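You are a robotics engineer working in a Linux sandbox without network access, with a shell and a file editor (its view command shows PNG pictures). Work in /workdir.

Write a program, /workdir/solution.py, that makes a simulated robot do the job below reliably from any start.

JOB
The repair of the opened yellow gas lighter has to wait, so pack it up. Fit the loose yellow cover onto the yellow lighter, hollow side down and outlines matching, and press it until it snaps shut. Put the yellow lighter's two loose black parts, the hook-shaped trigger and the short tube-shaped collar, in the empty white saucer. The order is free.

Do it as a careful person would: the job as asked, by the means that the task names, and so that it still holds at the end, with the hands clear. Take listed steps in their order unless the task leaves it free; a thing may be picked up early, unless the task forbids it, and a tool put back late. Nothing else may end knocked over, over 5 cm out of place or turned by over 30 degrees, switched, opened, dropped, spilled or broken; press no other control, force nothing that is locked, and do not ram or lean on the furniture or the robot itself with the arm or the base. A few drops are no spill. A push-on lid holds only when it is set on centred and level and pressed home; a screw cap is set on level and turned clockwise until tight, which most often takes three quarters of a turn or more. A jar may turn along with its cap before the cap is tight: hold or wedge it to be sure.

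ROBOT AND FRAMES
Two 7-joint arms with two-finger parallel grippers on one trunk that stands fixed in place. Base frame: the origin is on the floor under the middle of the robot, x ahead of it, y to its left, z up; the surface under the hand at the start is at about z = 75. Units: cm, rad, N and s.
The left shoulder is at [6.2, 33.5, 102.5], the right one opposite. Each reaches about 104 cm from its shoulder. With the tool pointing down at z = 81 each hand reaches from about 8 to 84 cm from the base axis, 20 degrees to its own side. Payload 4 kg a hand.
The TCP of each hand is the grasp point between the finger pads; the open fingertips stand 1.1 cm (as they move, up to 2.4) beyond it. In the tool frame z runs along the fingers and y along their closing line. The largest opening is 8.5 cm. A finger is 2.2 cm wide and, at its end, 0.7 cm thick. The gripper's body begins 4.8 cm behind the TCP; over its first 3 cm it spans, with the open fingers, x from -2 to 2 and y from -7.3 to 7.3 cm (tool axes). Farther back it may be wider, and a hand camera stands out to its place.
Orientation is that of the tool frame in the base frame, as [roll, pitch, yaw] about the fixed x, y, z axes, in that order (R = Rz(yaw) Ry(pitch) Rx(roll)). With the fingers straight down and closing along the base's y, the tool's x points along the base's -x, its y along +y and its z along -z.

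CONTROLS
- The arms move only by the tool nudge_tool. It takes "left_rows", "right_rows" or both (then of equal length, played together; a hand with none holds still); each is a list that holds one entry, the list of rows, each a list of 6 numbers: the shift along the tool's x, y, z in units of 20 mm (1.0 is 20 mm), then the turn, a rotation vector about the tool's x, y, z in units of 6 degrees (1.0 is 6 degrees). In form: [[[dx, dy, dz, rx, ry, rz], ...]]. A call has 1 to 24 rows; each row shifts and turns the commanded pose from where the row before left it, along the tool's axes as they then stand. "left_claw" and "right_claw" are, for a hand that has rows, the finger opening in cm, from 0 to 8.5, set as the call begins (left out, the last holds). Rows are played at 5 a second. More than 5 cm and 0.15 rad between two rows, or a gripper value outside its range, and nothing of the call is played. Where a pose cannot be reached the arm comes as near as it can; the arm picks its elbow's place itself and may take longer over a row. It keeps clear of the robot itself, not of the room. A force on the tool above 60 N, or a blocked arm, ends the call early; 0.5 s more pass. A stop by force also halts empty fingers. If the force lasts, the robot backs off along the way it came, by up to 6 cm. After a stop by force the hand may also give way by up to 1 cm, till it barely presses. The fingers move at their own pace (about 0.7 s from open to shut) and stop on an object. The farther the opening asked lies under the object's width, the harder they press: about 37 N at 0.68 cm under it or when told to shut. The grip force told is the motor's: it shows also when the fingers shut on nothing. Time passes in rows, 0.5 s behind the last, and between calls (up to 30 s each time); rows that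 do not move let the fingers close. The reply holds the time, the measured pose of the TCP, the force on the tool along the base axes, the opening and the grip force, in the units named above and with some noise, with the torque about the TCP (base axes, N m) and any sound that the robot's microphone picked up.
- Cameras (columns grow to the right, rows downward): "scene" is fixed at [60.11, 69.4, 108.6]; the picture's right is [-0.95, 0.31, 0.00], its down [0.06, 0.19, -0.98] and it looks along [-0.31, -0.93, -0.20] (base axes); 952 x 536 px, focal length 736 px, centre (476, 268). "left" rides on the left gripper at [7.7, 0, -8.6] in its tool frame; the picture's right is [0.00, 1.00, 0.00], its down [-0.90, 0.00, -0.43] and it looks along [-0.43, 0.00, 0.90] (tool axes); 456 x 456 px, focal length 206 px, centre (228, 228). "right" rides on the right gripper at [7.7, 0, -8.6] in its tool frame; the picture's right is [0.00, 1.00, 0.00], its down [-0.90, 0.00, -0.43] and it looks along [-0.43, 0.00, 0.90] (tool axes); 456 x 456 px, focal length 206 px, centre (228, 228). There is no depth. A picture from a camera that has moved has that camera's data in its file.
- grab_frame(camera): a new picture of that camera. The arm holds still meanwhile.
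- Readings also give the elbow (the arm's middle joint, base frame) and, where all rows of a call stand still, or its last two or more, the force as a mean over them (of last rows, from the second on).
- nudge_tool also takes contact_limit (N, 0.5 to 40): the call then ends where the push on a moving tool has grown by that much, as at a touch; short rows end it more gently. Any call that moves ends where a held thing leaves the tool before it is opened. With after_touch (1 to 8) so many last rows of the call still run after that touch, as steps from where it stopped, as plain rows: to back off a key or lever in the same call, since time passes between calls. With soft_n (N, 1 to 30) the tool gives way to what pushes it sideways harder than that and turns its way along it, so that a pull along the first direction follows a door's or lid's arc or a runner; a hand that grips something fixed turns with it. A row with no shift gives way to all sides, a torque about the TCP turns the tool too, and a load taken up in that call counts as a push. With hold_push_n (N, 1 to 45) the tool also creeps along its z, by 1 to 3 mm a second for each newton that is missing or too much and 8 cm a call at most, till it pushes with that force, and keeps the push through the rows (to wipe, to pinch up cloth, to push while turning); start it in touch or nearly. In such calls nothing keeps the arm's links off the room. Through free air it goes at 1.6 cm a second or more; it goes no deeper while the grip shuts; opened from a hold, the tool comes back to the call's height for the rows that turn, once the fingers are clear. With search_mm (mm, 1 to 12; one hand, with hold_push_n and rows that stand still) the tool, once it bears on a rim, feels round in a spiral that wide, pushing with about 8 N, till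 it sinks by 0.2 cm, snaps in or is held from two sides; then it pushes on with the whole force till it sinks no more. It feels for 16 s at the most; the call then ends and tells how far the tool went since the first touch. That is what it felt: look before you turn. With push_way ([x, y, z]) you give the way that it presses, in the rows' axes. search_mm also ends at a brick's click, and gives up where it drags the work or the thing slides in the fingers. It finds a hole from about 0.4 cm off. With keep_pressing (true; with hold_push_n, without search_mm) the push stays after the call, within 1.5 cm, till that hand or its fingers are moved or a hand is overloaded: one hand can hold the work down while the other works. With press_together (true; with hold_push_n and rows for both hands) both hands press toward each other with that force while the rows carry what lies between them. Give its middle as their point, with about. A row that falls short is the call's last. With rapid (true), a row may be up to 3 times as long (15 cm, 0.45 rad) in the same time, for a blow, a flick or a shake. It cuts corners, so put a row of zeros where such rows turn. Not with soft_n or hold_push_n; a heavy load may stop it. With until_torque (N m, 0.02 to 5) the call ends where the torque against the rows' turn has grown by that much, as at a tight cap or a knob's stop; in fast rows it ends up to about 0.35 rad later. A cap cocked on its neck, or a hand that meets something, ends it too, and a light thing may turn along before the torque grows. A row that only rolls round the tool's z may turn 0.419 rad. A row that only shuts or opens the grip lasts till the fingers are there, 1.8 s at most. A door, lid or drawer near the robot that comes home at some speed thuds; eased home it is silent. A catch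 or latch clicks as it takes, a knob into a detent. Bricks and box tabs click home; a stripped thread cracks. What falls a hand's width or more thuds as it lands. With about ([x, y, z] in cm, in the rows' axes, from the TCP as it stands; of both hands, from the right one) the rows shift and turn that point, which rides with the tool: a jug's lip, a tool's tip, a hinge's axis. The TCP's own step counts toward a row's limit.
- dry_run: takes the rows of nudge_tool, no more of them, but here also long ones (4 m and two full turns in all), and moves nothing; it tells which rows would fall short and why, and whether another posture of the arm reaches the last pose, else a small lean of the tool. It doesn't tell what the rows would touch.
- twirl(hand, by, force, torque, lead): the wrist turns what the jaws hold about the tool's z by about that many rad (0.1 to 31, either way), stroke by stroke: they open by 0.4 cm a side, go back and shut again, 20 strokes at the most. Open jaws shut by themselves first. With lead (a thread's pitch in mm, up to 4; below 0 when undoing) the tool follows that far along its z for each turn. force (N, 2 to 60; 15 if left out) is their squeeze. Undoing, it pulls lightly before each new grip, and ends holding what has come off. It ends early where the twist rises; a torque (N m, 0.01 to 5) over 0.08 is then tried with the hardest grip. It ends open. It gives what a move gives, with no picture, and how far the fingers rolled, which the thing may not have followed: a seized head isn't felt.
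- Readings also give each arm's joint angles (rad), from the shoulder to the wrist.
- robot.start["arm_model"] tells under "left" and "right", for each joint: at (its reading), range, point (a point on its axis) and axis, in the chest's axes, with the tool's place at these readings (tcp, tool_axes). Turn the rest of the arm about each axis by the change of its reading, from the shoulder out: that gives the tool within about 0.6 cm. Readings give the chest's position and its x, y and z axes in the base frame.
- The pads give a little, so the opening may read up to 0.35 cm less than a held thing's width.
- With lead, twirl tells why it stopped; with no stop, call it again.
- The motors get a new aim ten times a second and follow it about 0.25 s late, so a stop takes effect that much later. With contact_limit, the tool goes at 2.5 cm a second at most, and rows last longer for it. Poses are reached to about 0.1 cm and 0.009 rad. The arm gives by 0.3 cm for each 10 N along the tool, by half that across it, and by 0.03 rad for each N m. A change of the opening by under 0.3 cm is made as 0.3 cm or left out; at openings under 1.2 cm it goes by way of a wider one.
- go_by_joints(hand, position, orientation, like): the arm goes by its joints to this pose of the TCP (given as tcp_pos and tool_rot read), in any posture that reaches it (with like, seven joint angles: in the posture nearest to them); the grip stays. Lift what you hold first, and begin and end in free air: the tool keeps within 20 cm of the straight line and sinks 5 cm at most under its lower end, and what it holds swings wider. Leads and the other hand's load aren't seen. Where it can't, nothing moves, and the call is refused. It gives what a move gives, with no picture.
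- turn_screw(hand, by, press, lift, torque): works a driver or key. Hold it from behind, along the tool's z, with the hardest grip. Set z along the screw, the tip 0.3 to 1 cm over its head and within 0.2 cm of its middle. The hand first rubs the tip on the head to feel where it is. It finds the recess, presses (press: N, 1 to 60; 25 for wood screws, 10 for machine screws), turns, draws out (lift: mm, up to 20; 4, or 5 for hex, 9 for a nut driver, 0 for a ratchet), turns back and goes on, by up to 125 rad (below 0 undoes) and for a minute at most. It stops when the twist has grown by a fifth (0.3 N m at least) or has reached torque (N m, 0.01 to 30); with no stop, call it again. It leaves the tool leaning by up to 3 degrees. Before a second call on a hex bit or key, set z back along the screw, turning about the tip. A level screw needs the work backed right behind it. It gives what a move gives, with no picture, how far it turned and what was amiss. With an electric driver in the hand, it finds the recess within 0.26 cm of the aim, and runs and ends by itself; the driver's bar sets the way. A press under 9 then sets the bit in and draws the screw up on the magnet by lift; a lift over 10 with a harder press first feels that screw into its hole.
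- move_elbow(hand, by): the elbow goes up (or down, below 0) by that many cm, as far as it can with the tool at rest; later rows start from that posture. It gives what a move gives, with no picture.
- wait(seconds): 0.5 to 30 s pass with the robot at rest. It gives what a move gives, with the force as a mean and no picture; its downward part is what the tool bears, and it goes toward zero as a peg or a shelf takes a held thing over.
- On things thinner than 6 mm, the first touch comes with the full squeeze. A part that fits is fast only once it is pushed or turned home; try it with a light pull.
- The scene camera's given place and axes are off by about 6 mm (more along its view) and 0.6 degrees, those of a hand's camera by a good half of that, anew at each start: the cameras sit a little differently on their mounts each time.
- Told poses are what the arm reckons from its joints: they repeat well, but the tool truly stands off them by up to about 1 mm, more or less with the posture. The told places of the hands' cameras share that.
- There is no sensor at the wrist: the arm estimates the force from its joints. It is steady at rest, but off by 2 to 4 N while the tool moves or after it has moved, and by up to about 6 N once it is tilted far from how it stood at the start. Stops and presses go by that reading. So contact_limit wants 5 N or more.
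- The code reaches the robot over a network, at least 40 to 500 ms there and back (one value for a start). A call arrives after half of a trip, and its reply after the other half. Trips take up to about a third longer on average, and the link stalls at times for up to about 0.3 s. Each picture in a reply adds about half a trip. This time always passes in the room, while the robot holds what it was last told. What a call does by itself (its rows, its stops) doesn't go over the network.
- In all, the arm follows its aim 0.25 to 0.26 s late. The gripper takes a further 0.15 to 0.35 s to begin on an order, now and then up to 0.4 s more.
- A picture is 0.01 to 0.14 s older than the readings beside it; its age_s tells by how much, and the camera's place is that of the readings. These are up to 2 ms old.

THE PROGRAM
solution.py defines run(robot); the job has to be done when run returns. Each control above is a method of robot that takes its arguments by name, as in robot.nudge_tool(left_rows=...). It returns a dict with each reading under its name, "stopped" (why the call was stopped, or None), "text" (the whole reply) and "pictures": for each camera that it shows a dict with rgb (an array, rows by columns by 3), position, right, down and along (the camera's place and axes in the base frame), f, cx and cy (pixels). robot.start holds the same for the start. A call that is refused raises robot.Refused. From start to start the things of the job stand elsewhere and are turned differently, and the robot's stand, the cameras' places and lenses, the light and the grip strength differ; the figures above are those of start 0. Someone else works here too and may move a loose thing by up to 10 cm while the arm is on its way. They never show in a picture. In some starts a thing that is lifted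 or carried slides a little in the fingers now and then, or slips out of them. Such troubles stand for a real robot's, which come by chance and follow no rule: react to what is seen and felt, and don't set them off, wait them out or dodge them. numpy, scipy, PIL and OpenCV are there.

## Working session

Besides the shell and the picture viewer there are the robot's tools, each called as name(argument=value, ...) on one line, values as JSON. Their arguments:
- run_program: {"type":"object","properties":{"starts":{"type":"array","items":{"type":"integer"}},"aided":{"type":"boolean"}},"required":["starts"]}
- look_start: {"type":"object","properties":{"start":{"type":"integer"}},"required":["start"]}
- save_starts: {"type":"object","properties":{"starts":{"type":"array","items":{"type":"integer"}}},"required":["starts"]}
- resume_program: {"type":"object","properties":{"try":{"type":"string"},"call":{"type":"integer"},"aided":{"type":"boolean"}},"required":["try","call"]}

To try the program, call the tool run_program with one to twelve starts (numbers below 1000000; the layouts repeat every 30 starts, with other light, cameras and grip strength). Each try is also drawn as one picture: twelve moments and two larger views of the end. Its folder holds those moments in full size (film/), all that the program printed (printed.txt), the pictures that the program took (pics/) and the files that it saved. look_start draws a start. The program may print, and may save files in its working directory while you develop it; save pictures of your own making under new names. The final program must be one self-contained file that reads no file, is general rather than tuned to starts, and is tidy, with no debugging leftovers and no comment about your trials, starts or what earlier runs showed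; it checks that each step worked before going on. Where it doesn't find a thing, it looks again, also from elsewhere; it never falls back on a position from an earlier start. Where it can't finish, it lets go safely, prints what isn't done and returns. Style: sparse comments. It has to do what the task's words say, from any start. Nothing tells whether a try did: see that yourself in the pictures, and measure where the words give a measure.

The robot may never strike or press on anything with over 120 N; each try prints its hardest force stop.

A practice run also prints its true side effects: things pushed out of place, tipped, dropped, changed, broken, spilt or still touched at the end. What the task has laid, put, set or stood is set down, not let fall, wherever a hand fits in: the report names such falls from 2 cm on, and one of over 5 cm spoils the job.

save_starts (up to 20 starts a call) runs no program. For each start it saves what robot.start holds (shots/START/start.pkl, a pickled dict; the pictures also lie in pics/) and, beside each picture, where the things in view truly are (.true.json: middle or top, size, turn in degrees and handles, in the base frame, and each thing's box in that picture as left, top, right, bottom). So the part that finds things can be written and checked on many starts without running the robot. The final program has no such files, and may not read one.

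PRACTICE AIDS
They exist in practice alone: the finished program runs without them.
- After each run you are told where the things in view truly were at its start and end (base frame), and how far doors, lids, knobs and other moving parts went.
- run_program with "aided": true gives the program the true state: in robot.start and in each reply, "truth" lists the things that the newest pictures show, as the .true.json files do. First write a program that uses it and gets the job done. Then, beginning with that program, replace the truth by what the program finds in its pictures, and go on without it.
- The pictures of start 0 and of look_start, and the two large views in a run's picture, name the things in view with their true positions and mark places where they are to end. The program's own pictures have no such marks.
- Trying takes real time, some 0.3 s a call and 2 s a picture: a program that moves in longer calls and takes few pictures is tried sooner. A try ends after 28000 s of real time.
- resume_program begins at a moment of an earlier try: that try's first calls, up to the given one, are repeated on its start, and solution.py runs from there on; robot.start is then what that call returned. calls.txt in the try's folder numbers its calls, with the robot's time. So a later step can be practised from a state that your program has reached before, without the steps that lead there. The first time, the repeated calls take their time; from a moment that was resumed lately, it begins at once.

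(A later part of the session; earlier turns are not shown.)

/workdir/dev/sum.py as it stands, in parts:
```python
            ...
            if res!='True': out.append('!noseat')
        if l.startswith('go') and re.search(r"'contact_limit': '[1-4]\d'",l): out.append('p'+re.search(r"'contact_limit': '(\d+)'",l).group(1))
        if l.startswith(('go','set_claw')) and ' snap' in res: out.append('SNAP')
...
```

```bash
cd /workdir; f(){ grep -E '^(go|set_claw|held_cover|pick|lower|press)' runs/$1/trace.txt | awk '/^pick \( (left|right)/{p=1} p' | sed -e "s/{'step': //; s/'contact_limit': //; s/F\[[^]]*\]//; s/lig\[[^ ]* [^ ]* [^ ]* //" | cut -c1-175 | head -$2; }; f 010_start6 78; echo; f 010_start5 24
```

```text
pick ( left <0.40 0.00 2.35 y0.0 l0.0,0.0>)  -> True 
go (left <42.61 23.01 80.35 y-89.8 l0.0,0.0>) '1'} -> True t73 z80.34 o4.20 g38    
go (left <31.18 13.40 80.31 y12.8 l-0.8,0.4>) '3'} -> False t75 z80.34 o1.84 g2  the held thing left the tool; th  
set_claw (left 3.04)  -> None t77 z80.35 o3.08 g0    
go (left <38.53 19.57 82.50 y-53.0 l-0.1,-0.2>)  -> True t78 z82.48 o3.08 g0    
go (left <38.54 19.57 82.50 y-53.0 l0.0,0.0> 8.50 4.00)  -> True t80 z82.49 o8.52 g0    
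go (left <40.39 20.27 82.50 y-69.4 l0.0,0.0> 8.50 4.00)  -> True t83 z82.51 o8.52 g0    
go (left <40.31 20.18 78.95 y-69.4 l0.0,0.0>) {'claw': '5.60'} -> True t86 z78.98 o5.64 g0    cov[40.0, 20.8, 75.5]/-70.0/0
go (left <40.31 20.18 76.15 y-69.4 l0.0,0.0>) '0.12', '5.00'} -> False t91 z76.98 o5.64 g0  the force on the tool changed by  cov[40.0, 20.8, 75.5]/-70.0/0
go (left <40.31 20.18 77.34 y-69.4 l0.0,0.0>)  -> True t92 z77.36 o5.64 g0    cov[40.0, 20.8, 75.5]/-70.0/0
set_claw (left 0)  -> None t95 z77.33 o4.20 g37    cov[40.0, 20.7, 75.5]/-70.0/0
pick ( left <0.40 0.00 2.35 y0.0 l0.0,0.0>)  -> True 
go (left <40.31 20.18 80.35 y-69.4 l0.0,0.0>) '1'} -> True t96 z80.31 o4.20 g37    
go (left <31.18 13.40 80.31 y12.8 l-0.8,0.4>) '3'} -> False t99 z80.35 o1.68 g2  the held thing left the tool; th  
set_claw (left 2.88)  -> None t102 z80.35 o2.88 g0    
go (left <33.10 14.89 82.50 y-4.1 l-0.8,0.2>)  -> True t103 z82.53 o2.88 g0    
go (left <33.09 14.86 82.50 y-4.1 l0.0,0.0> 8.50 4.00)  -> True t105 z82.51 o8.52 g0    
go (left <34.41 16.80 82.50 y-20.3 l0.0,0.0> 8.50 4.00)  -> True t108 z82.52 o8.52 g0    
go (left <34.38 16.70 78.95 y-20.3 l0.0,0.0>) {'claw': '5.60'} -> True t111 z79.00 o5.59 g0    cov[33.7, 16.8, 75.5]/-21.0/0
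go (left <34.38 16.70 76.15 y-20.3 l0.0,0.0>) '0.12', '5.00'} -> False t116 z76.98 o5.59 g0  the force on the tool changed by  cov[33.7, 16.8, 75.5]/-21.0/0
go (left <34.38 16.70 77.34 y-20.3 l0.0,0.0>)  -> True t117 z77.31 o5.59 g0    cov[33.7, 16.8, 75.5]/-21.0/0
set_claw (left 0)  -> None t119 z77.31 o4.20 g38    cov[33.7, 16.9, 75.5]/-21.0/0
pick ( left <0.40 0.00 2.35 y0.0 l0.0,0.0>)  -> True 
go (left <34.38 16.70 80.35 y-20.3 l0.0,0.0>) '1'} -> True t121 z80.35 o3.55 g2    
set_claw (left 4.75)  -> None t123 z80.36 o4.68 g0    
go (left <34.38 16.70 82.50 y-20.3 l0.0,0.0>)  -> True t125 z82.52 o4.68 g0    
go (left <34.38 16.70 82.50 y-20.3 l0.0,0.0> 8.50 4.00)  -> True t126 z82.48 o8.47 g0    
go (left <34.90 17.12 82.50 y-26.7 l0.0,0.0> 8.50 4.00)  -> True t129 z82.51 o8.47 g0    
go (left <34.89 17.08 78.95 y-26.7 l0.0,0.0>) {'claw': '5.60'} -> True t132 z78.91 o5.59 g0    cov[34.2, 17.3, 75.5]/-27.0/0
go (left <34.89 17.08 76.15 y-26.7 l0.0,0.0>) '0.12', '5.00'} -> False t137 z76.99 o5.59 g0  the force on the tool changed by  cov[34.2, 17.3, 75.5]/-27.0/0
go (left <34.89 17.08 77.35 y-26.7 l0.0,0.0>)  -> True t138 z77.36 o5.59 g0    cov[34.2, 17.3, 75.5]/-27.0/0
set_claw (left 0)  -> None t140 z77.36 o4.20 g37    cov[34.2, 17.3, 75.5]/-27.0/0
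pick ( left <0.40 0.00 2.35 y0.0 l0.0,0.0>)  -> True 
go (left <34.89 17.08 80.35 y-26.7 l0.0,0.0>) '1'} -> True t142 z80.35 o4.20 g37    
go (left <31.18 13.40 80.31 y12.8 l-0.8,0.4>) '3'} -> True t144 z80.28 o4.20 g38    
held_cover ( #15 <-0.40 0.00 -2.35 y0.0 l0.0,0.0>)  -> <-0.33 -0.08 -1.72 y-0.1 l1.5,1.0> 
go (left <36.44 8.42 80.29 y13.0 l-1.3,-1.1>) '2'} -> True t147 z80.24 o4.20 g38    
go (left <36.44 8.42 79.19 y13.0 l-1.3,-1.1>) '0.40'} -> True t149 z79.19 o4.20 g38    cov[35.8, 8.2, 77.3]/13.0/2
held_cover ( #16 <-0.33 -0.08 -1.72 y-0.1 l1.5,1.0>)  -> None 
lower_cover ( left <-0.33 -0.08 -1.72 y-0.1 l1.5,1.0>)  -> False 
go (left <36.44 8.42 80.35 y13.0 l-1.3,-1.1>) '1'} -> True t151 z80.33 o4.20 g38    
go (left <31.21 13.77 80.37 y12.9 l-0.0,0.2>) '3'} -> True t153 z80.36 o4.20 g37    
held_cover ( #17 <-0.33 -0.08 -1.72 y-0.1 l1.5,1.0>)  -> <-0.32 -0.08 -1.70 y-0.2 l1.2,0.8> 
go (left <36.44 8.40 80.24 y13.1 l-1.1,-0.8>) '2'} -> True t156 z80.19 o4.20 g37    
go (left <36.44 8.40 79.14 y13.1 l-1.1,-0.8>) '0.40'} -> True t158 z79.11 o4.20 g38    cov[35.9, 8.1, 77.2]/13.0/1
held_cover ( #18 <-0.32 -0.08 -1.70 y-0.2 l1.2,0.8>)  -> <-0.32 -0.08 -1.73 y-0.2 l1.0,0.5> 
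go (left <36.44 8.23 78.86 y12.9 l-1.0,-0.6>)  -> True t160 z78.86 o4.20 g38    cov[35.8, 8.0, 77.0]/13.0/1
go (left <36.44 8.23 77.76 y12.9 l-1.0,-0.6>) '0.08', '5.00'} -> False t163 z78.39 o4.20 g38  the force on the tool changed by  cov[35.8, 8.0, 76.5]/13.0/1
lower_cover ( left <-0.32 -0.08 -1.70 y-0.2 l1.2,0.8>)  -> True 
go (left <36.47 8.23 76.89 y13.2 l-1.0,-0.8>) '0.10', '22'} -> False t166 z78.32 o4.20 g37  the force on the tool changed by  cov[35.9, 7.9, 76.5]/13.0/0
go (left <36.50 8.21 80.35 y13.4 l-1.0,-1.2>) '1'} -> True t168 z80.35 o4.20 g38    
go (left <34.12 1.08 80.37 y12.9 l-0.0,0.3>) '3'} -> True t169 z80.32 o4.20 g38    
held_cover ( #19 <-0.32 -0.08 -1.70 y-0.2 l1.2,0.8>)  -> <-0.31 -0.06 -1.59 y-0.5 l2.4,1.7> 
go (left <36.36 8.42 79.96 y13.0 l-2.2,-2.0>) '2'} -> True t173 z80.00 o4.20 g38    cov[35.7, 8.1, 78.2]/12.0/1
go (left <36.36 8.42 78.86 y13.0 l-2.2,-2.0>) '0.40'} -> True t174 z78.79 o4.20 g38    cov[35.8, 8.1, 77.0]/12.0/1
held_cover ( #20 <-0.31 -0.06 -1.59 y-0.5 l2.4,1.7>)  -> <-0.33 -0.07 -1.69 y-0.5 l3.1,2.0> 
go (left <36.42 8.27 78.62 y13.7 l-2.2,-2.7>)  -> True t176 z78.55 o4.20 g38    cov[35.8, 8.0, 76.7]/13.0/2
go (left <36.42 8.27 77.52 y13.7 l-2.2,-2.7>) '0.08', '5.00'} -> False t179 z78.34 o4.20 g38  the force on the tool changed by  cov[35.9, 8.0, 76.5]/13.0/2
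lower_cover ( left <-0.31 -0.06 -1.59 y-0.5 l2.4,1.7>)  -> False 
go (left <36.43 8.30 80.35 y13.4 l-2.3,-2.2>) '1'} -> True t180 z80.37 o4.20 g38    
go (left <34.02 1.12 80.38 y12.5 l-0.2,0.2>) '3'} -> True t182 z80.35 o4.20 g38    
held_cover ( #21 <-0.31 -0.06 -1.59 y-0.5 l2.4,1.7>)  -> <-0.32 -0.06 -1.58 y-0.5 l2.5,2.2> 
go (left <36.38 8.42 79.97 y12.8 l-2.2,-2.5>) '2'} -> True t185 z79.96 o4.20 g37    cov[35.8, 8.1, 78.1]/12.0/1
go (left <36.38 8.42 78.87 y12.8 l-2.2,-2.5>) '0.40'} -> True t187 z78.83 o4.20 g38    cov[35.8, 8.2, 77.0]/12.0/1
held_cover ( #22 <-0.32 -0.06 -1.58 y-0.5 l2.5,2.2>)  -> <-0.32 -0.07 -1.62 y-0.6 l2.0,1.9> 
go (left <36.40 8.22 78.59 y12.7 l-2.3,-2.7>)  -> True t189 z78.53 o4.20 g38    cov[35.8, 8.0, 76.7]/12.0/2
go (left <36.40 8.22 77.49 y12.7 l-2.3,-2.7>) '0.08', '5.00'} -> False t191 z78.34 o4.20 g38  the force on the tool changed by  cov[35.8, 8.0, 76.5]/12.0/1
lower_cover ( left <-0.32 -0.06 -1.58 y-0.5 l2.5,2.2>)  -> False 
go (left <36.39 8.26 80.35 y12.5 l-2.1,-2.5>) '1'} -> True t193 z80.38 o4.20 g37    
go (left <34.01 1.13 80.38 y12.2 l-0.2,0.2>) '3'} -> True t194 z80.40 o4.20 g37    
held_cover ( #23 <-0.32 -0.06 -1.58 y-0.5 l2.5,2.2>)  -> <-0.32 -0.06 -1.58 y-0.6 l2.8,2.6> 
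go (left <36.34 8.44 79.93 y12.7 l-2.4,-3.0>) '2'} -> True t198 z79.97 o4.20 g37    cov[35.8, 8.2, 78.1]/12.0/2
go (left <36.34 8.44 78.83 y12.7 l-2.4,-3.0>) '0.40'} -> True t199 z78.80 o4.20 g37    cov[35.8, 8.1, 77.0]/12.0/2
held_cover ( #24 <-0.32 -0.06 -1.58 y-0.6 l2.8,2.6>)  -> None 
lower_cover ( left <-0.32 -0.06 -1.58 y-0.6 l2.8,2.6>)  -> False 
go (left <34.89 17.08 78.83 y-26.7 l0.0,0.0>) '3'} -> True t203 z78.78 o4.20 g38    cov[34.2, 17.3, 77.0]/-27.0/2
go (left <34.89 17.08 76.00 y-26.7 l0.0,0.0>) '0.20', '5.00'} -> False t206 z77.34 o4.20 g38  the force on the tool changed by  cov[34.3, 17.3, 75.5]/-27.0/1
set_claw (left 5.40)  -> None t208 z77.34 o5.40 g0    cov[34.3, 17.3, 75.5]/-28.0/0

pick ( left <0.40 0.00 2.35 y0.0 l0.0,0.0>)  -> True 
go (left <42.50 18.31 80.35 y-90.2 l0.0,0.0>) '1'} -> False t63 z80.35 o3.08 g0  the held thing left the tool; th  
set_claw (left 4.28)  -> None t66 z80.37 o4.32 g0    
go (left <42.53 18.43 82.50 y-90.3 l-0.3,-0.0>)  -> True t66 z82.54 o4.32 g0    
go (left <42.53 18.42 82.50 y-90.3 l0.0,0.0> 8.50 4.00)  -> True t68 z82.50 o8.49 g0    
go (left <42.55 17.94 78.95 y-90.7 l0.0,0.0>) {'claw': '5.60'} -> True t70 z78.94 o5.59 g0    cov[42.6, 18.3, 75.5]/-90.0/0
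go (left <42.55 17.94 76.15 y-90.7 l0.0,0.0>) '0.12', '5.00'} -> False t75 z76.98 o5.59 g0  the force on the tool changed by  cov[42.6, 18.3, 75.5]/-90.0/0
go (left <42.55 17.94 77.34 y-90.7 l0.0,0.0>)  -> True t76 z77.33 o5.59 g0    cov[42.6, 18.3, 75.5]/-90.0/0
set_claw (left 0)  -> None t78 z77.37 o4.21 g34    cov[42.6, 18.3, 75.5]/-91.0/0
pick ( left <0.40 0.00 2.35 y0.0 l0.0,0.0>)  -> True 
go (left <42.55 17.94 80.35 y-90.7 l0.0,0.0>) '1'} -> True t79 z80.34 o4.21 g34    
go (left <33.84 11.99 80.35 y-0.4 l-0.3,0.5>) '3'} -> False t81 z80.39 o1.40 g2  the held thing left the tool; th  
set_claw (left 2.60)  -> None t84 z80.39 o2.60 g0    
go (left <37.11 14.18 82.50 y-32.8 l-0.2,-0.2>)  -> True t84 z82.49 o2.60 g0    
go (left <37.12 14.17 82.50 y-32.8 l0.0,0.0> 8.50 4.00)  -> True t86 z82.51 o8.51 g0    
go (left <38.77 15.53 82.50 y-51.7 l0.0,0.0> 8.50 4.00)  -> True t88 z82.55 o8.51 g0    
go (left <38.78 15.57 78.95 y-51.7 l0.0,0.0>) {'claw': '5.60'} -> True t90 z78.92 o5.63 g0    cov[38.6, 15.9, 75.5]/-51.0/0
go (left <38.78 15.57 76.15 y-51.7 l0.0,0.0>) '0.12', '5.00'} -> False t95 z76.97 o5.63 g0  the force on the tool changed by  cov[38.6, 15.9, 75.5]/-51.0/0
go (left <38.78 15.57 77.33 y-51.7 l0.0,0.0>)  -> True t96 z77.30 o5.63 g0    cov[38.6, 15.9, 75.5]/-51.0/0
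set_claw (left 0)  -> None t98 z77.31 o4.21 g35    cov[38.6, 15.8, 75.5]/-52.0/0
pick ( left <0.40 0.00 2.35 y0.0 l0.0,0.0>)  -> True 
go (left <38.78 15.57 80.35 y-51.7 l0.0,0.0>) '1'} -> True t99 z80.36 o4.21 g34    
go (left <33.84 11.99 80.35 y-0.4 l-0.3,0.5>) '3'} -> True t101 z80.34 o4.16 g33    
held_cover ( #12 <-0.40 0.00 -2.35 y0.0 l0.0,0.0>)  -> <-0.18 -0.10 -1.89 y-2.9 l-0.1,0.8> 
```

```bash
cd /workdir; f(){ grep -E '^(go|set_claw|held_cover|pick|lower|press|see_shells|look)' runs/$1/trace.txt | awk '/^pick \( (left|right)/{p++} p>='$2 | sed -e "s/{'step': //; s/'contact_limit': //; s/F\[[^]]*\]//; s/{'lean_spread'[^}]*}//" | cut -c1-210 | sed -n $3p; }; f 010_start5 3 7,42; echo; f 010_start6 5 7,30
```

```text
see_shells (#12 lighter [37.37  5.45] 12)  -> ((1.51 <37.39 5.43 76.41 y-0.2 l-0.0,0.2>)) 
go (left <37.55 5.54 80.30 y2.7 l0.1,-0.6>) '2'} -> False t104 z80.23 o3.08 g0  the held thing left the tool; th  
lower_cover ( left <-0.18 -0.10 -1.89 y-2.9 l-0.1,0.8>)  -> False 
go (left <37.52 5.55 80.35 y2.7 l0.1,-0.4>) '1'} -> True t105 z80.35 o0.00 g26    
set_claw (left 1.20)  -> None t107 z80.35 o1.20 g0    
go (left <37.52 5.55 82.50 y2.7 l0.1,-0.4>)  -> True t108 z82.54 o1.20 g0    
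go (left <37.54 5.55 82.50 y2.7 l0.0,0.0> 8.50 4.00)  -> True t109 z82.49 o8.51 g0    
look 13 <37.57 5.63 82.51 y2.7 l-0.1,-0.1>
see_shells (#13 cover [37.14  5.54] 12)  -> ((1.25 <36.83 7.20 76.15 y-1.2 l-21.5,0.4>) (0.90 <38.29 5.47 75.84 y-0.6 l-1.8,6.5>)) 
go (left <37.25 8.05 82.50 y-1.2 l0.0,0.0> 8.50 4.00)  -> True t111 z82.49 o8.51 g0    
look 14 <37.23 8.15 82.51 y-0.9 l-0.1,-0.1>
see_shells (#14 cover [36.83  7.2 ] 12)  -> ((1.27 <36.86 7.19 76.23 y-1.2 l-21.1,0.5>)) 
go (left <37.28 8.03 79.51 y-1.2 l-21.1,0.5>) {'claw': '5.60'} -> True t114 z79.54 o5.59 g0    lig[43.1, 5.5, 75.7]/0.0/0 cov[36.9, 7.4, 76.2]/-1.0/21
go (left <37.28 8.03 77.91 y-1.2 l-21.1,0.5>) '0.12', '5.00'} -> False t117 z78.06 o5.59 g0  the force on the tool changed by  lig[43.1, 5.5, 75.7]/0.0/0 cov[36.9, 7.4, 76.2]/-1.0/21
go (left <37.29 8.04 78.36 y-1.3 l-21.1,0.3>)  -> True t118 z78.39 o5.59 g0    lig[43.1, 5.5, 75.7]/0.0/0 cov[36.9, 7.4, 76.2]/-1.0/21
set_claw (left 0)  -> None t120 z78.54 o0.00 g26    lig[43.0, 4.8, 75.8]/-2.0/0 cov[37.1, 6.1, 76.3]/4.0/21
set_claw (left 5.60)  -> None t123 z78.58 o5.63 g0    lig[43.0, 4.8, 75.7]/-2.0/0 cov[37.1, 6.1, 76.2]/4.0/19
set_claw (left 6.83)  -> None t125 z78.58 o6.83 g0    lig[43.0, 4.8, 75.7]/-2.0/0 cov[37.1, 6.1, 76.2]/4.0/19
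go (left <37.29 8.04 82.50 y-1.3 l-21.1,0.3>)  -> True t126 z82.50 o6.83 g0    
pick ( left <0.40 0.00 2.35 y0.0 l0.0,0.0>)  -> False 
go (left <37.28 8.03 82.50 y-1.2 l0.0,0.0> 8.50 4.00)  -> True t127 z82.50 o8.51 g0    
look 15 <37.31 8.03 82.55 y-1.0 l-0.2,0.2>
see_shells (#15 cover [36.86  7.19] 12)  -> () 
go (left <33.82 9.79 91.00 y-40.6 l0.0,0.0> 8.50 4.00)  -> True t130 z91.06 o8.51 g0    
look 16 <33.87 9.83 91.06 y-40.5 l-0.2,0.5>
see_shells (#16 cover [36.86  7.19] 16)  -> ((1.12 <36.87 5.80 76.13 y3.5 l-1.7,1.2>)) 
go (left <37.32 5.90 82.50 y3.5 l0.0,0.0> 8.50 4.00)  -> True t133 z82.46 o8.51 g0    
look 17 <37.32 5.95 82.49 y3.5 l-0.2,0.3>
see_shells (#17 cover [36.87  5.8 ] 12)  -> ((1.23 <37.02 5.92 76.28 y3.6 l-20.4,-0.3>)) 
go (left <37.40 6.76 79.56 y3.6 l-20.4,-0.3>) {'claw': '5.60'} -> True t135 z79.52 o5.63 g0    lig[43.0, 4.8, 75.7]/-2.0/0 cov[37.1, 6.1, 76.2]/4.0/19
go (left <37.40 6.76 77.96 y3.6 l-20.4,-0.3>) '0.12', '5.00'} -> True t139 z78.03 o5.63 g0    lig[43.0, 4.8, 75.7]/-2.0/0 cov[37.1, 6.1, 76.2]/4.0/19
set_claw (left 0)  -> None t141 z78.03 o4.21 g36    lig[43.0, 4.7, 75.7]/-2.0/0 cov[37.1, 5.9, 76.3]/4.0/20
pick ( left <0.40 0.00 2.35 y0.0 l0.0,0.0>)  -> True 
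go (left <37.40 6.76 80.35 y3.6 l-20.4,-0.3>) '1'} -> True t142 z80.33 o4.21 g36    
go (left <33.82 11.95 80.36 y-0.2 l-0.0,0.2>) '3'} -> True t143 z80.34 o4.21 g34    
look 18 <33.85 11.93 80.35 y-0.2 l-0.2,0.3>

see_shells (#26 lighter [36.13  8.24] 12)  -> ((1.51 <36.18 8.28 76.55 y11.6 l-0.0,0.2>)) 
go (left <36.42 8.44 80.28 y11.4 l-0.8,-0.9>) '2'} -> False t229 z80.36 o1.84 g2  the held thing left the tool; th  
lower_cover ( left <-0.28 -0.08 -1.73 y0.1 l1.0,0.9>)  -> False 
go (left <34.74 10.10 80.35 y11.4 l-0.7,-0.5>) '1'} -> True t230 z80.36 o0.00 g28    
set_claw (left 1.20)  -> None t232 z80.37 o1.20 g0    
go (left <34.74 10.10 82.50 y11.4 l-0.7,-0.5>)  -> True t233 z82.48 o1.20 g0    
go (left <34.74 10.10 92.00 y11.4 l-0.7,-0.5>)  -> True t235 z92.07 o1.20 g0    
go (left <32.00 48.00 103.00 y0.0 l0.0,0.0>)  -> True t238 z102.97 o1.20 g0    
go (right <34.76 10.07 82.50 y11.4 l0.0,0.0> 8.50 4.00)  -> True t243 z82.23 o8.52 g0    
look 27 <34.83 9.81 82.20 y11.5 l-0.4,0.0>
see_shells (#27 cover [34.37  9.99] 12)  -> ((1.80 <31.32 12.34 74.65 y6.9 l-0.7,1.3>) (0.96 <33.01 12.53 75.48 y7.8 l-14.1,2.6>)) 
go (right <31.77 12.42 82.50 y6.9 l0.0,0.0> 8.50 4.00)  -> True t246 z82.24 o8.52 g0    
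look 28 <31.85 12.16 82.22 y6.9 l-0.3,0.2>
see_shells (#28 cover [31.32 12.34] 12)  -> ((1.78 <31.40 12.34 74.78 y6.9 l0.3,1.0>)) 
go (right <31.79 12.39 78.95 y6.9 l0.0,0.0>) {'claw': '5.60'} -> True t249 z78.74 o5.64 g0    lig[41.4, 9.1, 75.7]/11.0/0 cov[31.6, 12.3, 75.5]/7.0/0
go (right <31.79 12.39 76.15 y6.9 l0.0,0.0>) '0.12', '5.00'} -> False t253 z77.84 o5.64 g0  the force on the tool changed by  lig[41.4, 9.1, 75.8]/11.0/0 cov[31.6, 12.3, 75.5]/7.0/0
set_claw (right 6.84)  -> None t255 z77.85 o6.84 g0    lig[41.3, 9.1, 75.7]/13.0/0 cov[31.6, 12.3, 75.5]/7.0/0
go (right <31.70 12.35 82.50 y6.8 l-0.3,0.1>)  -> True t256 z82.50 o6.84 g0    
pick ( right <0.40 0.00 2.35 y0.0 l0.0,0.0>)  -> False 
go (right <31.70 12.35 92.00 y6.8 l-0.3,0.1>)  -> True t258 z92.08 o6.84 g0    
go (right <32.00 -48.00 103.00 y0.0 l0.0,0.0>)  -> True t262 z102.95 o6.84 g0    
go (left <35.00 23.00 105.00 y34.4 l0.0,0.0> 8.50 4.00)  -> True t265 z105.03 o8.52 g0    
look 29 <34.90 23.19 105.03 y34.5 l-0.2,0.3>
go (left <35.00 31.00 105.00 y34.4 l0.0,0.0> 8.50 4.00)  -> True t268 z104.99 o8.52 g0    
```

```bash
cd /workdir; ls; ls dev runs; wc -l dev/*.py; cat dev/build.sh
```

```text
dev
pics
runs
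shots
solution.py
start0
dev:
a1.py
ba.pkl
ba.py
ba0.py
ba2.pkl
ba2.py
build.sh
core.py
head.py
hook.py
lib0.py
lib1.py
m_left0.png
m_left1.png
m_right0.png
m_right1.png
m_scene0.png
m_scene1.png
mont.py
motion.py
outline0.pkl
rect.py
show.py
sum.py
t1.py
t2.py
t3.py
tables.txt
truth.py
v.png
vis.py
vision.py

runs:
003_start0
004_start0
005_start4
006_start0
006_start1
006_start2
006_start3
006_start4
006_start5
007_start0
007_start1
007_start2
007_start5
008_start1
008_start12
008_start16
008_start28
008_start4
008_start5
009_start4
010_start0
010_start1
010_start2
010_start3
010_start5
010_start6
010_start7
010_start8
    11 dev/a1.py
   118 dev/ba.py
    21 dev/ba0.py
   119 dev/ba2.py
   870 dev/core.py
    20 dev/head.py
    43 dev/hook.py
    46 dev/lib0.py
    56 dev/lib1.py
    10 dev/mont.py
   529 dev/motion.py
    22 dev/rect.py
    16 dev/show.py
    24 dev/sum.py
    15 dev/t1.py
    22 dev/t2.py
    26 dev/t3.py
    16 dev/truth.py
   341 dev/vis.py
   296 dev/vision.py
  2621 total
cd /workdir
cat dev/head.py dev/tables.txt dev/vision.py > dev/vis.py
cat dev/vis.py dev/motion.py > dev/core.py
if [ "$1" = final ]; then cp dev/core.py solution.py; else cat dev/core.py dev/hook.py $1 > solution.py; fi
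python3 -c "import ast;ast.parse(open('/workdir/solution.py').read())"
```

```bash
cd /workdir; cat dev/head.py; cat dev/tables.txt; cat dev/vision.py
```

```text
"""Packs up the opened yellow lighter: cover on, trigger and collar into the white saucer.

Lengths are in cm. Poses are 4 x 4 matrices in the base frame with z up. A hand's pose lies at its
TCP, with x toward its camera and y along the closing line of the fingers.
"""
import itertools

import cv2
import numpy as np
from scipy.ndimage import gaussian_filter1d, map_coordinates
from scipy.spatial.transform import Rotation

TABLE = 75.0
TABLE_EDGE = 20.5
SHELL_DEPTH = 0.9
SAUCER_RADIUS = 7.45
SAUCER_HEIGHT = 2.0

# The outline that cover and lighter share in their parting plane, x toward the barrel. Each row:
# x, y, height of the upright wall, radius of the rounding above it, height at which the wall begins.
SHELL = np.array([
    (-7.84, -0.89, 0.31, 0.49, 0), (-7.81, -1.45, 0.31, 0.49, 0), (-7.56, -1.9, 0.3, 0.49, 0),
    (-6.98, -2.12, 0.31, 0.48, 0), (-6.07, -2.19, 0.29, 0.48, 0), (-5.07, -2.21, 0.27, 0.49, 0),
    (-4.07, -2.2, 0.27, 0.5, 0), (-3.07, -2.16, 0.27, 0.51, 0), (-2.07, -2.07, 0.28, 0.52, 0),
    (-1.07, -1.99, 0.27, 0.53, 0), (-0.07, -2.01, 0.27, 0.54, 0), (0.93, -2.01, 0.28, 0.53, 0),
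    (1.93, -1.96, 0.28, 0.52, 0), (2.92, -1.86, 0.3, 0.51, 0), (3.92, -1.76, 0.3, 0.49, 0),
    (4.92, -1.62, 0.15, 0.46, 0), (5.74, -1.51, 0.02, 0.43, 0), (5.89, -1.19, 0, 0.43, 0),
    (6.83, -1.17, 0, 0.44, 0), (7.75, -1.15, 0.08, 0.46, 0), (8.01, -0.5, 0.15, 0.47, 0.6),
    (7.8, 0.18, 0.11, 0.44, 0), (6.83, 0.24, 0.07, 0.41, 0), (5.46, 0.25, 0.09, 0.39, 0),
    (5.22, 0.41, 0.11, 0.37, 0), (5.01, 0.96, 0.12, 0.35, 0), (4.7, 1.51, 0.14, 0.33, 0),
    (4.28, 1.88, 0.17, 0.32, 0), (3.78, 2.12, 0.19, 0.32, 0), (3.13, 2.25, 0.19, 0.33, 0),
    (2.13, 2.25, 0.18, 0.34, 0), (1.13, 2.2, 0.23, 0.37, 0), (-0.07, 2.09, 0.32, 0.42, 0),
    (-1.07, 1.98, 0.31, 0.44, 0), (-2.07, 1.87, 0.3, 0.45, 0), (-3.07, 1.76, 0.29, 0.46, 0),
    (-4.08, 1.61, 0.29, 0.46, 0), (-5.08, 1.44, 0.3, 0.46, 0), (-6.08, 1.24, 0.31, 0.46, 0),
    (-7.03, 1.01, 0.32, 0.46, 0), (-7.56, 0.8, 0.31, 0.47, 0), (-7.79, 0.33, 0.31, 0.47, 0),
    (-7.81, -0.21, 0.32, 0.48, 0),
])
FINGER_HOLE = np.array([
    (0.59, 0.3, 0.59, 0.44, 0.49), (0.63, 1, 0.52, 0.43, 0.53), (0.78, 1.6, 0.38, 0.41, 0.43),
    (1.02, 1.87, 0.22, 0.38, 0), (1.93, 1.91, 0.16, 0.38, 0), (2.93, 1.93, 0.15, 0.37, 0),
    (3.62, 1.81, 0.15, 0.36, 0), (4.1, 1.56, 0.13, 0.34, 0), (4.47, 1.15, 0.08, 0.31, 0),
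    (4.75, 0.51, 0.12, 0.32, 0), (4.85, -0.06, 0.23, 0.34, 0), (4.68, -0.41, 0.33, 0.36, 0.47),
    (4.14, -0.56, 0.43, 0.38, 0.48), (2.93, -0.74, 0.5, 0.4, 0.46), (1.93, -0.86, 0.54, 0.41, 0.47),
    (1.37, -0.81, 0.58, 0.42, 0.5), (0.87, -0.56, 0.6, 0.43, 0.45), (0.62, -0.15, 0.6, 0.44, 0.49),
])
# The loose parts as they lie, with x along the finger pads of their best grip.
TRIGGER = np.array([
    (0.05, 1.44), (-0.32, 1.2), (-1.04, 1.19), (-1.12, 0.2), (-1.08, -0.26), (-2.27, -0.24),
    (-2.27, -0.6), (-1.09, -0.62), (-0.71, -1.07), (-0.69, -1.45), (2.3, -1.43), (2.3, -1.09),
    (0.61, -1.04), (0.19, -0.53), (0, 0.13), (0, 0.84),
])
COLLAR = np.array([(-1.4, -0.8), (1.4, -0.8), (1.4, 0.8), (-1.4, 0.8)])
PART_SHAPES = {'trigger': TRIGGER, 'collar': COLLAR}
PART_HEIGHTS = {'trigger': 0.8, 'collar': 1.7}


def turn(vector):
    return Rotation.from_rotvec(vector).as_matrix()


def wrap(angle):
    return (angle + np.pi) % (2 * np.pi) - np.pi


def pose(x=0.0, y=0.0, z=0.0, yaw=0.0, lean=(0.0, 0.0)):
    result = np.eye(4)
    result[:3, :3] = turn([*lean, 0]) @ turn([0, 0, yaw])
    result[:3, 3] = x, y, z
    return result


def angles(frame):
    """The yaw and the lean that pose() would take."""
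    axis = np.cross([0, 0, 1], frame[:3, 2])
    lean = axis / np.sinc(np.arctan2(np.linalg.norm(axis), frame[2, 2]) / np.pi)
    level = turn(-lean) @ frame[:3, :3]
    return np.arctan2(level[1, 0], level[0, 0]), lean[:2]


def tilt(frame):
    return np.linalg.norm(angles(frame)[1])


def placed(frame, points):
    return points @ frame[:3, :3].T + frame[:3, 3]


def at_height(frame, z):
    return pose(z=z - frame[2, 3]) @ frame


def distance(a, b):
    return np.linalg.norm(a[:2, 3] - b[:2, 3])


def mismatch(a, b):
    """How far the ends of a shell lie apart between two poses, seen from above."""
    ends = np.array([(-7.8, 0, 0), (7.8, 0, 0)])
    return np.linalg.norm((placed(a, ends) - placed(b, ends))[:, :2], axis=1).max()


def ramp(value, low, high):
    return np.clip((value - low) / (high - low), 0, 1)


def disc(radius):
    return cv2.getStructuringElement(cv2.MORPH_ELLIPSE, (2 * round(radius) + 1,) * 2)


class View:
    """A picture of a hand camera."""

    def __init__(self, picture, opening):
        self.rgb = picture['rgb'].astype(np.float32)
        self.position = np.array(picture['position'], float)
        u, _, vt = np.linalg.svd(np.c_[picture['right'], picture['down'], picture['along']])
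        self.axes = u @ vt
        self.frame = np.block([[self.axes, self.position[:, None]], [0, 0, 0, 1]])
        self.focal = picture['f']
        self.centre = np.array([picture['cx'], picture['cy']]) - 0.5
        self.clear = self.beside_gripper(opening)
        red, green, blue = np.moveaxis(self.rgb, 2, 0)
        self.warmth = red - blue
        table = green[green > 1.15 * red + 10]
        self.table_level = np.median(table) if table.size > 2000 else 0.6 * np.median(green)

    def beside_gripper(self, opening):
        tip = np.interp(opening, [0, 4.2, 5.6, 8.5], [0, 34, 47, 76])
        top = np.interp(opening, [0, 4.2, 8.5], [12, 13, 24])
        side = np.array([(0, 135), (tip - 2, 135), (tip - 9, 55), (tip - 9, top), (tip + 30, top),
                         (tip + 55, 62), (tip + 115, 72), (260, 135), (260, 260), (0, 260)])
        mask = np.ones(self.rgb.shape[:2], np.uint8)
        for sign in (1, -1):
            corners = side * (sign, 1) * self.focal / 206 + self.centre
            cv2.fillPoly(mask, [corners.round().astype(np.int32)], 0)
        return mask

    def project(self, points):
        local = (points - self.position) @ self.axes
        return self.centre + self.focal * local[..., :2] / np.maximum(local[..., 2:], 0.1)

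    def sample(self, image, pixels, order=1):
        return map_coordinates(image, [pixels[..., 1], pixels[..., 0]], order=order)


class Plan:
    """A view laid flat on a level plane, with how yellow, dark and white each cell is."""

    def __init__(self, view, z, cell, centre, reach):
        steps = np.arange(-reach, reach, cell)
        self.x, self.y = np.meshgrid(centre[0] + steps, centre[1] + steps)
        self.z, self.cell = z, cell
        pixels = view.project(np.dstack([self.x, self.y, np.full_like(self.x, z)])).astype(np.float32)
        rgb = cv2.remap(view.rgb, pixels, None, cv2.INTER_LINEAR, borderMode=cv2.BORDER_REPLICATE)
        self.seen = (cv2.remap(view.clear, pixels, None, cv2.INTER_NEAREST) > 0) & (self.x > TABLE_EDGE)
        red, green, blue = np.moveaxis(rgb, 2, 0)
        value = rgb.max(2)
        self.yellow = ramp(red - blue, 20, 45) * ramp(green - blue, 5, 20)
        ground = cv2.morphologyEx(cv2.blur(value, (3, 3)), cv2.MORPH_CLOSE, disc(1.8 / cell))
        ground = np.clip(ground, 1, 1.1 * view.table_level)
        self.dark = ramp(value / ground, 0.85, 0.6) * ramp(red - blue, 45, 25)
        self.white = ramp(red / (green + 1), 0.8, 0.9) * ramp(blue / view.table_level, 0.6, 0.8)

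    def stencil(self, rings, margin):
        half = int((np.linalg.norm(rings[0], axis=1).max() + margin) / self.cell) + 2
        size = 2 * half + 1
        inside = np.zeros((4 * size, 4 * size), np.uint8)
        cv2.fillPoly(inside, [(4 * (ring / self.cell + half) + 1.5).round().astype(np.int32) for ring in rings], 1)
        gap = cv2.distanceTransform(1 - inside, cv2.DIST_L2, 3) * self.cell / 4
        around = (gap > 0.25 * margin) & (gap < margin)
        weights = (inside / inside.sum() - around / around.sum()).astype(np.float32)
        return 16 * cv2.resize(weights, (size, size), interpolation=cv2.INTER_AREA)

    def matches(self, cue, rings, margin, least, turns=60, faces=(1,)):
        """Where the cue fills a shape and not its surroundings: (score, pose), the best first."""
        field = np.where(self.seen, cue - 0.5, 0).astype(np.float32)
        scores = np.full(field.shape, -1.0, np.float32)
        choice = np.zeros(field.shape, int)
        options = [pose(yaw=2 * np.pi * i / turns) @ np.diag([1, face, 1, 1])
                   for face in faces for i in range(turns)]
        for i, option in enumerate(options):
            stencil = self.stencil([ring[:, :2] @ option[:2, :2].T for ring in rings], margin)
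            score = cv2.filter2D(field, -1, stencil, borderType=cv2.BORDER_CONSTANT)
            choice[score > scores] = i
            scores = np.maximum(scores, score)
        found = []
        while len(found) < 6 and scores.max() > least:
            spot = np.unravel_index(scores.argmax(), scores.shape)
            frame = pose(self.x[spot], self.y[spot], self.z) @ options[choice[spot]]
            found.append((scores[spot], frame))
            scores[self.within(frame, max(2.0, 0.7 * np.ptp(rings[0][:, 1])))] = -1
        return found

    def parts(self, name, least):
        faces = (1, -1) if name == 'trigger' else (1,)
        return self.matches(self.dark, [PART_SHAPES[name]], 0.7, least, faces=faces)

    def within(self, frame, radius):
        return np.hypot(self.x - frame[0, 3], self.y - frame[1, 3]) < radius

    def box(self, frame, x_range, y_range):
        offset = np.dstack([self.x - frame[0, 3], self.y - frame[1, 3]])
        x, y = np.moveaxis(offset @ frame[:2, :2], 2, 0)
        return (x > x_range[0]) & (x < x_range[1]) & (y > y_range[0]) & (y < y_range[1])


def edge_samples(ring):
    """Points every quarter centimetre along a ring, each followed by its outward normal."""
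    samples = []
    for a, b in zip(ring, np.roll(ring, -1, axis=0)):
        dx, dy = (b - a)[:2]
        length = np.hypot(dx, dy)
        count = max(1, round(length / 0.25))
        samples += [[*(a + (b - a) * (i + 0.5) / count), dy / length, -dx / length] for i in range(count)]
    return np.array(samples)


def shell_edges():
    outer, hole = edge_samples(SHELL), edge_samples(FINGER_HOLE)
    barrel = outer[:, 0] > 6.7
    flame_lever = (abs(outer[:, 0] + 1.9) < 0.5) & (outer[:, 1] < 0)
    guard = (hole[:, 0] > 1.1) & (hole[:, 1] > 0.3)
    return {'cover': np.vstack([outer, hole]),
            'lighter': np.vstack([outer[~barrel & ~flame_lever], hole[guard]])}


EDGES = shell_edges()


def silhouette(view, name, frame):
    """The shell's edge in the picture, and the outward normals there."""
    edges = EDGES[name]
    xy, (wall, radius, foot), normal = edges[:, :2], edges[:, 2:5].T, edges[:, 5:]
    up = 1 if name == 'cover' else -1
    eye = (view.position - frame[:3, 3]) @ frame[:3, :3]
    slope = np.maximum(up * ((xy - eye[:2]) * normal).sum(1) / eye[2], 0)
    secant = np.hypot(1, slope)
    z = np.where(slope > 0, wall + radius * slope / secant, foot)
    points = np.c_[xy - normal * (radius * (1 - 1 / secant))[:, None], up * z]
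    pixels = view.project(placed(frame, points))
    along = view.project(placed(frame, points + 0.05 * np.c_[-normal[:, 1], normal[:, 0], 0 * z])) - pixels
    along /= np.linalg.norm(along, axis=1, keepdims=True) + 1e-9
    return pixels, np.c_[-along[:, 1], along[:, 0]]


def edge_offsets(view, pixels, normals, reach):
    """How far out the yellow ends along each normal, and where that can be told."""
    steps = np.arange(-reach - 2, reach + 2.01, 0.5)
    profile = view.sample(view.warmth, pixels[:, None] + normals[:, None] * steps[:, None])
    fall = -2 * gaussian_filter1d(profile, 1.0, axis=1, order=1)
    rows = np.arange(len(pixels))
    peak = (fall * np.exp(-0.5 * (steps / (0.8 * reach)) ** 2))[:, 4:-4].argmax(1) + 4
    for _ in range(2):
        peak += np.array([fall[rows, peak + k] for k in (-1, 0, 1)]).argmax(0) - 1
    a, b, c = (fall[rows, peak + k] for k in (-1, 0, 1))
    offsets = steps[peak] + 0.5 * np.clip(0.5 * (a - c) / (a - 2 * b + c - 1e-6), -1, 1)
    outside = pixels + normals * (offsets[:, None] + 3)
    usable = ((b > 8) & (view.sample(view.clear, outside, 0) > 0) & (view.sample(view.clear, pixels, 0) > 0)
              & (view.sample(view.warmth, outside) < 35) & (view.sample(view.rgb.min(2), outside) < 235))
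    return offsets, usable


def fit_shell(view, name, start, lean_spread):
    """The pose at which the shell's edge meets the picture, and the share of the edge that does."""
    def moved(v):
        return start @ pose(*v[:4], v[4:6])

    values = np.zeros(7)  # shift, yaw, lean, bloom in pixels
    prior = np.array([3, 3, 0.8, 0.5, *lean_spread, 0.4]) ** -2.0
    for reach in (10, 10, 8, 6, 5, 4, 3, 2.5, 2.5, 2.5):
        pixels, normals = silhouette(view, name, moved(values))
        errors, usable = edge_offsets(view, pixels + normals * values[6], normals, reach)
        slopes = [((silhouette(view, name, moved(values + step))[0] - pixels) * normals).sum(1) / 1e-4
                  for step in 1e-4 * np.eye(7)[:6]]
        jacobian = np.array(slopes + [np.ones(len(pixels))])
        weights = usable / (1 + (errors / (0.4 * reach - 0.6)) ** 2) ** 2 / max(0.3, reach / 6) ** 2
        values += np.linalg.solve((jacobian * weights) @ jacobian.T + np.diag(prior),
                                  (jacobian * weights) @ errors - prior * values)
    strayed = np.linalg.norm(values[:3]) > 2.5 or abs(values[6]) > 1.5
    return moved(values), 0 if strayed else np.mean(usable & (abs(errors) < 0.7))


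def is_open(view, frame):
    """The open lighter shows its black igniter where the cover is yellow, or white with glare."""
    x, y = np.meshgrid(np.linspace(-1.8, -0.4, 8), np.linspace(0.4, 1.0, 6))
    pixels = view.project(placed(frame, np.dstack([x, y, np.full_like(x, 0.3)])))
    red, warmth = (np.median(view.sample(image, pixels)) for image in (view.rgb[..., 0], view.warmth))
    return view.sample(view.clear, pixels, 0).mean() > 0.5 and red < 235 and warmth < min(40, 0.55 * red)


def see_shells(view, name, centre, reach, z=None, lean_spread=(0.005, 0.005)):
    """The cover or the open lighter near a place: (score, pose), the best first."""
    if z is None:
        z = TABLE + (SHELL_DEPTH if name == 'lighter' else 0)
    plan = Plan(view, z + (0.4 if name == 'cover' else -0.1), 0.25, centre, reach + 9)
    found = []
    for score, frame in plan.matches(plan.yellow, [SHELL, FINGER_HOLE], 1.2, 0.35):
        if np.linalg.norm(frame[:2, 3] - centre[:2]) < 1.4 * reach:
            fitted, share = fit_shell(view, name, at_height(frame, z), lean_spread)
            if share > 0.4 and is_open(view, fitted) == (name == 'lighter'):
                found.append((score + share, fitted))
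    return sorted(found, key=lambda item: -item[0])


def best(found):
    return found[0][1] if found else None


def see_saucers(view, centre, reach, least=0.7):
    plan = Plan(view, TABLE + SAUCER_HEIGHT, 0.15, centre, reach + 9)
    rim = SAUCER_RADIUS * np.array([(np.cos(a), np.sin(a)) for a in np.arange(0, 2 * np.pi, 0.1)])
    return plan.matches(plan.white, [rim], 1.2, least, turns=1)


def see_parts(view, name, centre, reach):
    return Plan(view, TABLE + PART_HEIGHTS[name] / 2, 0.15, centre, reach + 3).parts(name, 0.42)


def confirm_parts(view, name, centre):
    """The poses near a place where a dark thing of the part's shape and size lies, and their plan."""
    plan = Plan(view, TABLE + PART_HEIGHTS[name] / 2, 0.1, centre, 15)
    rivals = [match for other in PART_SHAPES if other != name for match in plan.parts(other, 0.6)]
    _, blobs = cv2.connectedComponents(((plan.dark > 0.5) & plan.seen).astype(np.uint8))
    frames = []
    for score, frame in plan.parts(name, 0.62):
        beaten = any(rival > score and distance(place, frame) < 2 for rival, place in rivals)
        area = np.isin(blobs, blobs[plan.within(frame, 1.0) & (blobs > 0)]).sum() * plan.cell ** 2
        if not beaten and 2.8 < area < 8.5:
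            frames.append(frame)
    return frames, plan


def parts_in_saucer(view, saucer):
    plan = Plan(view, TABLE + 1.0, 0.1, saucer[:2, 3], 10)
    plan.dark *= plan.within(saucer, SAUCER_RADIUS - 0.8) & plan.seen
    area = plan.dark.sum() * plan.cell ** 2
    if area < 2.0:
        return set()
    if area > 7.0:
        return set(PART_SHAPES)
    return {max(PART_SHAPES, key=lambda name: plan.parts(name, -1)[0][0])}
```

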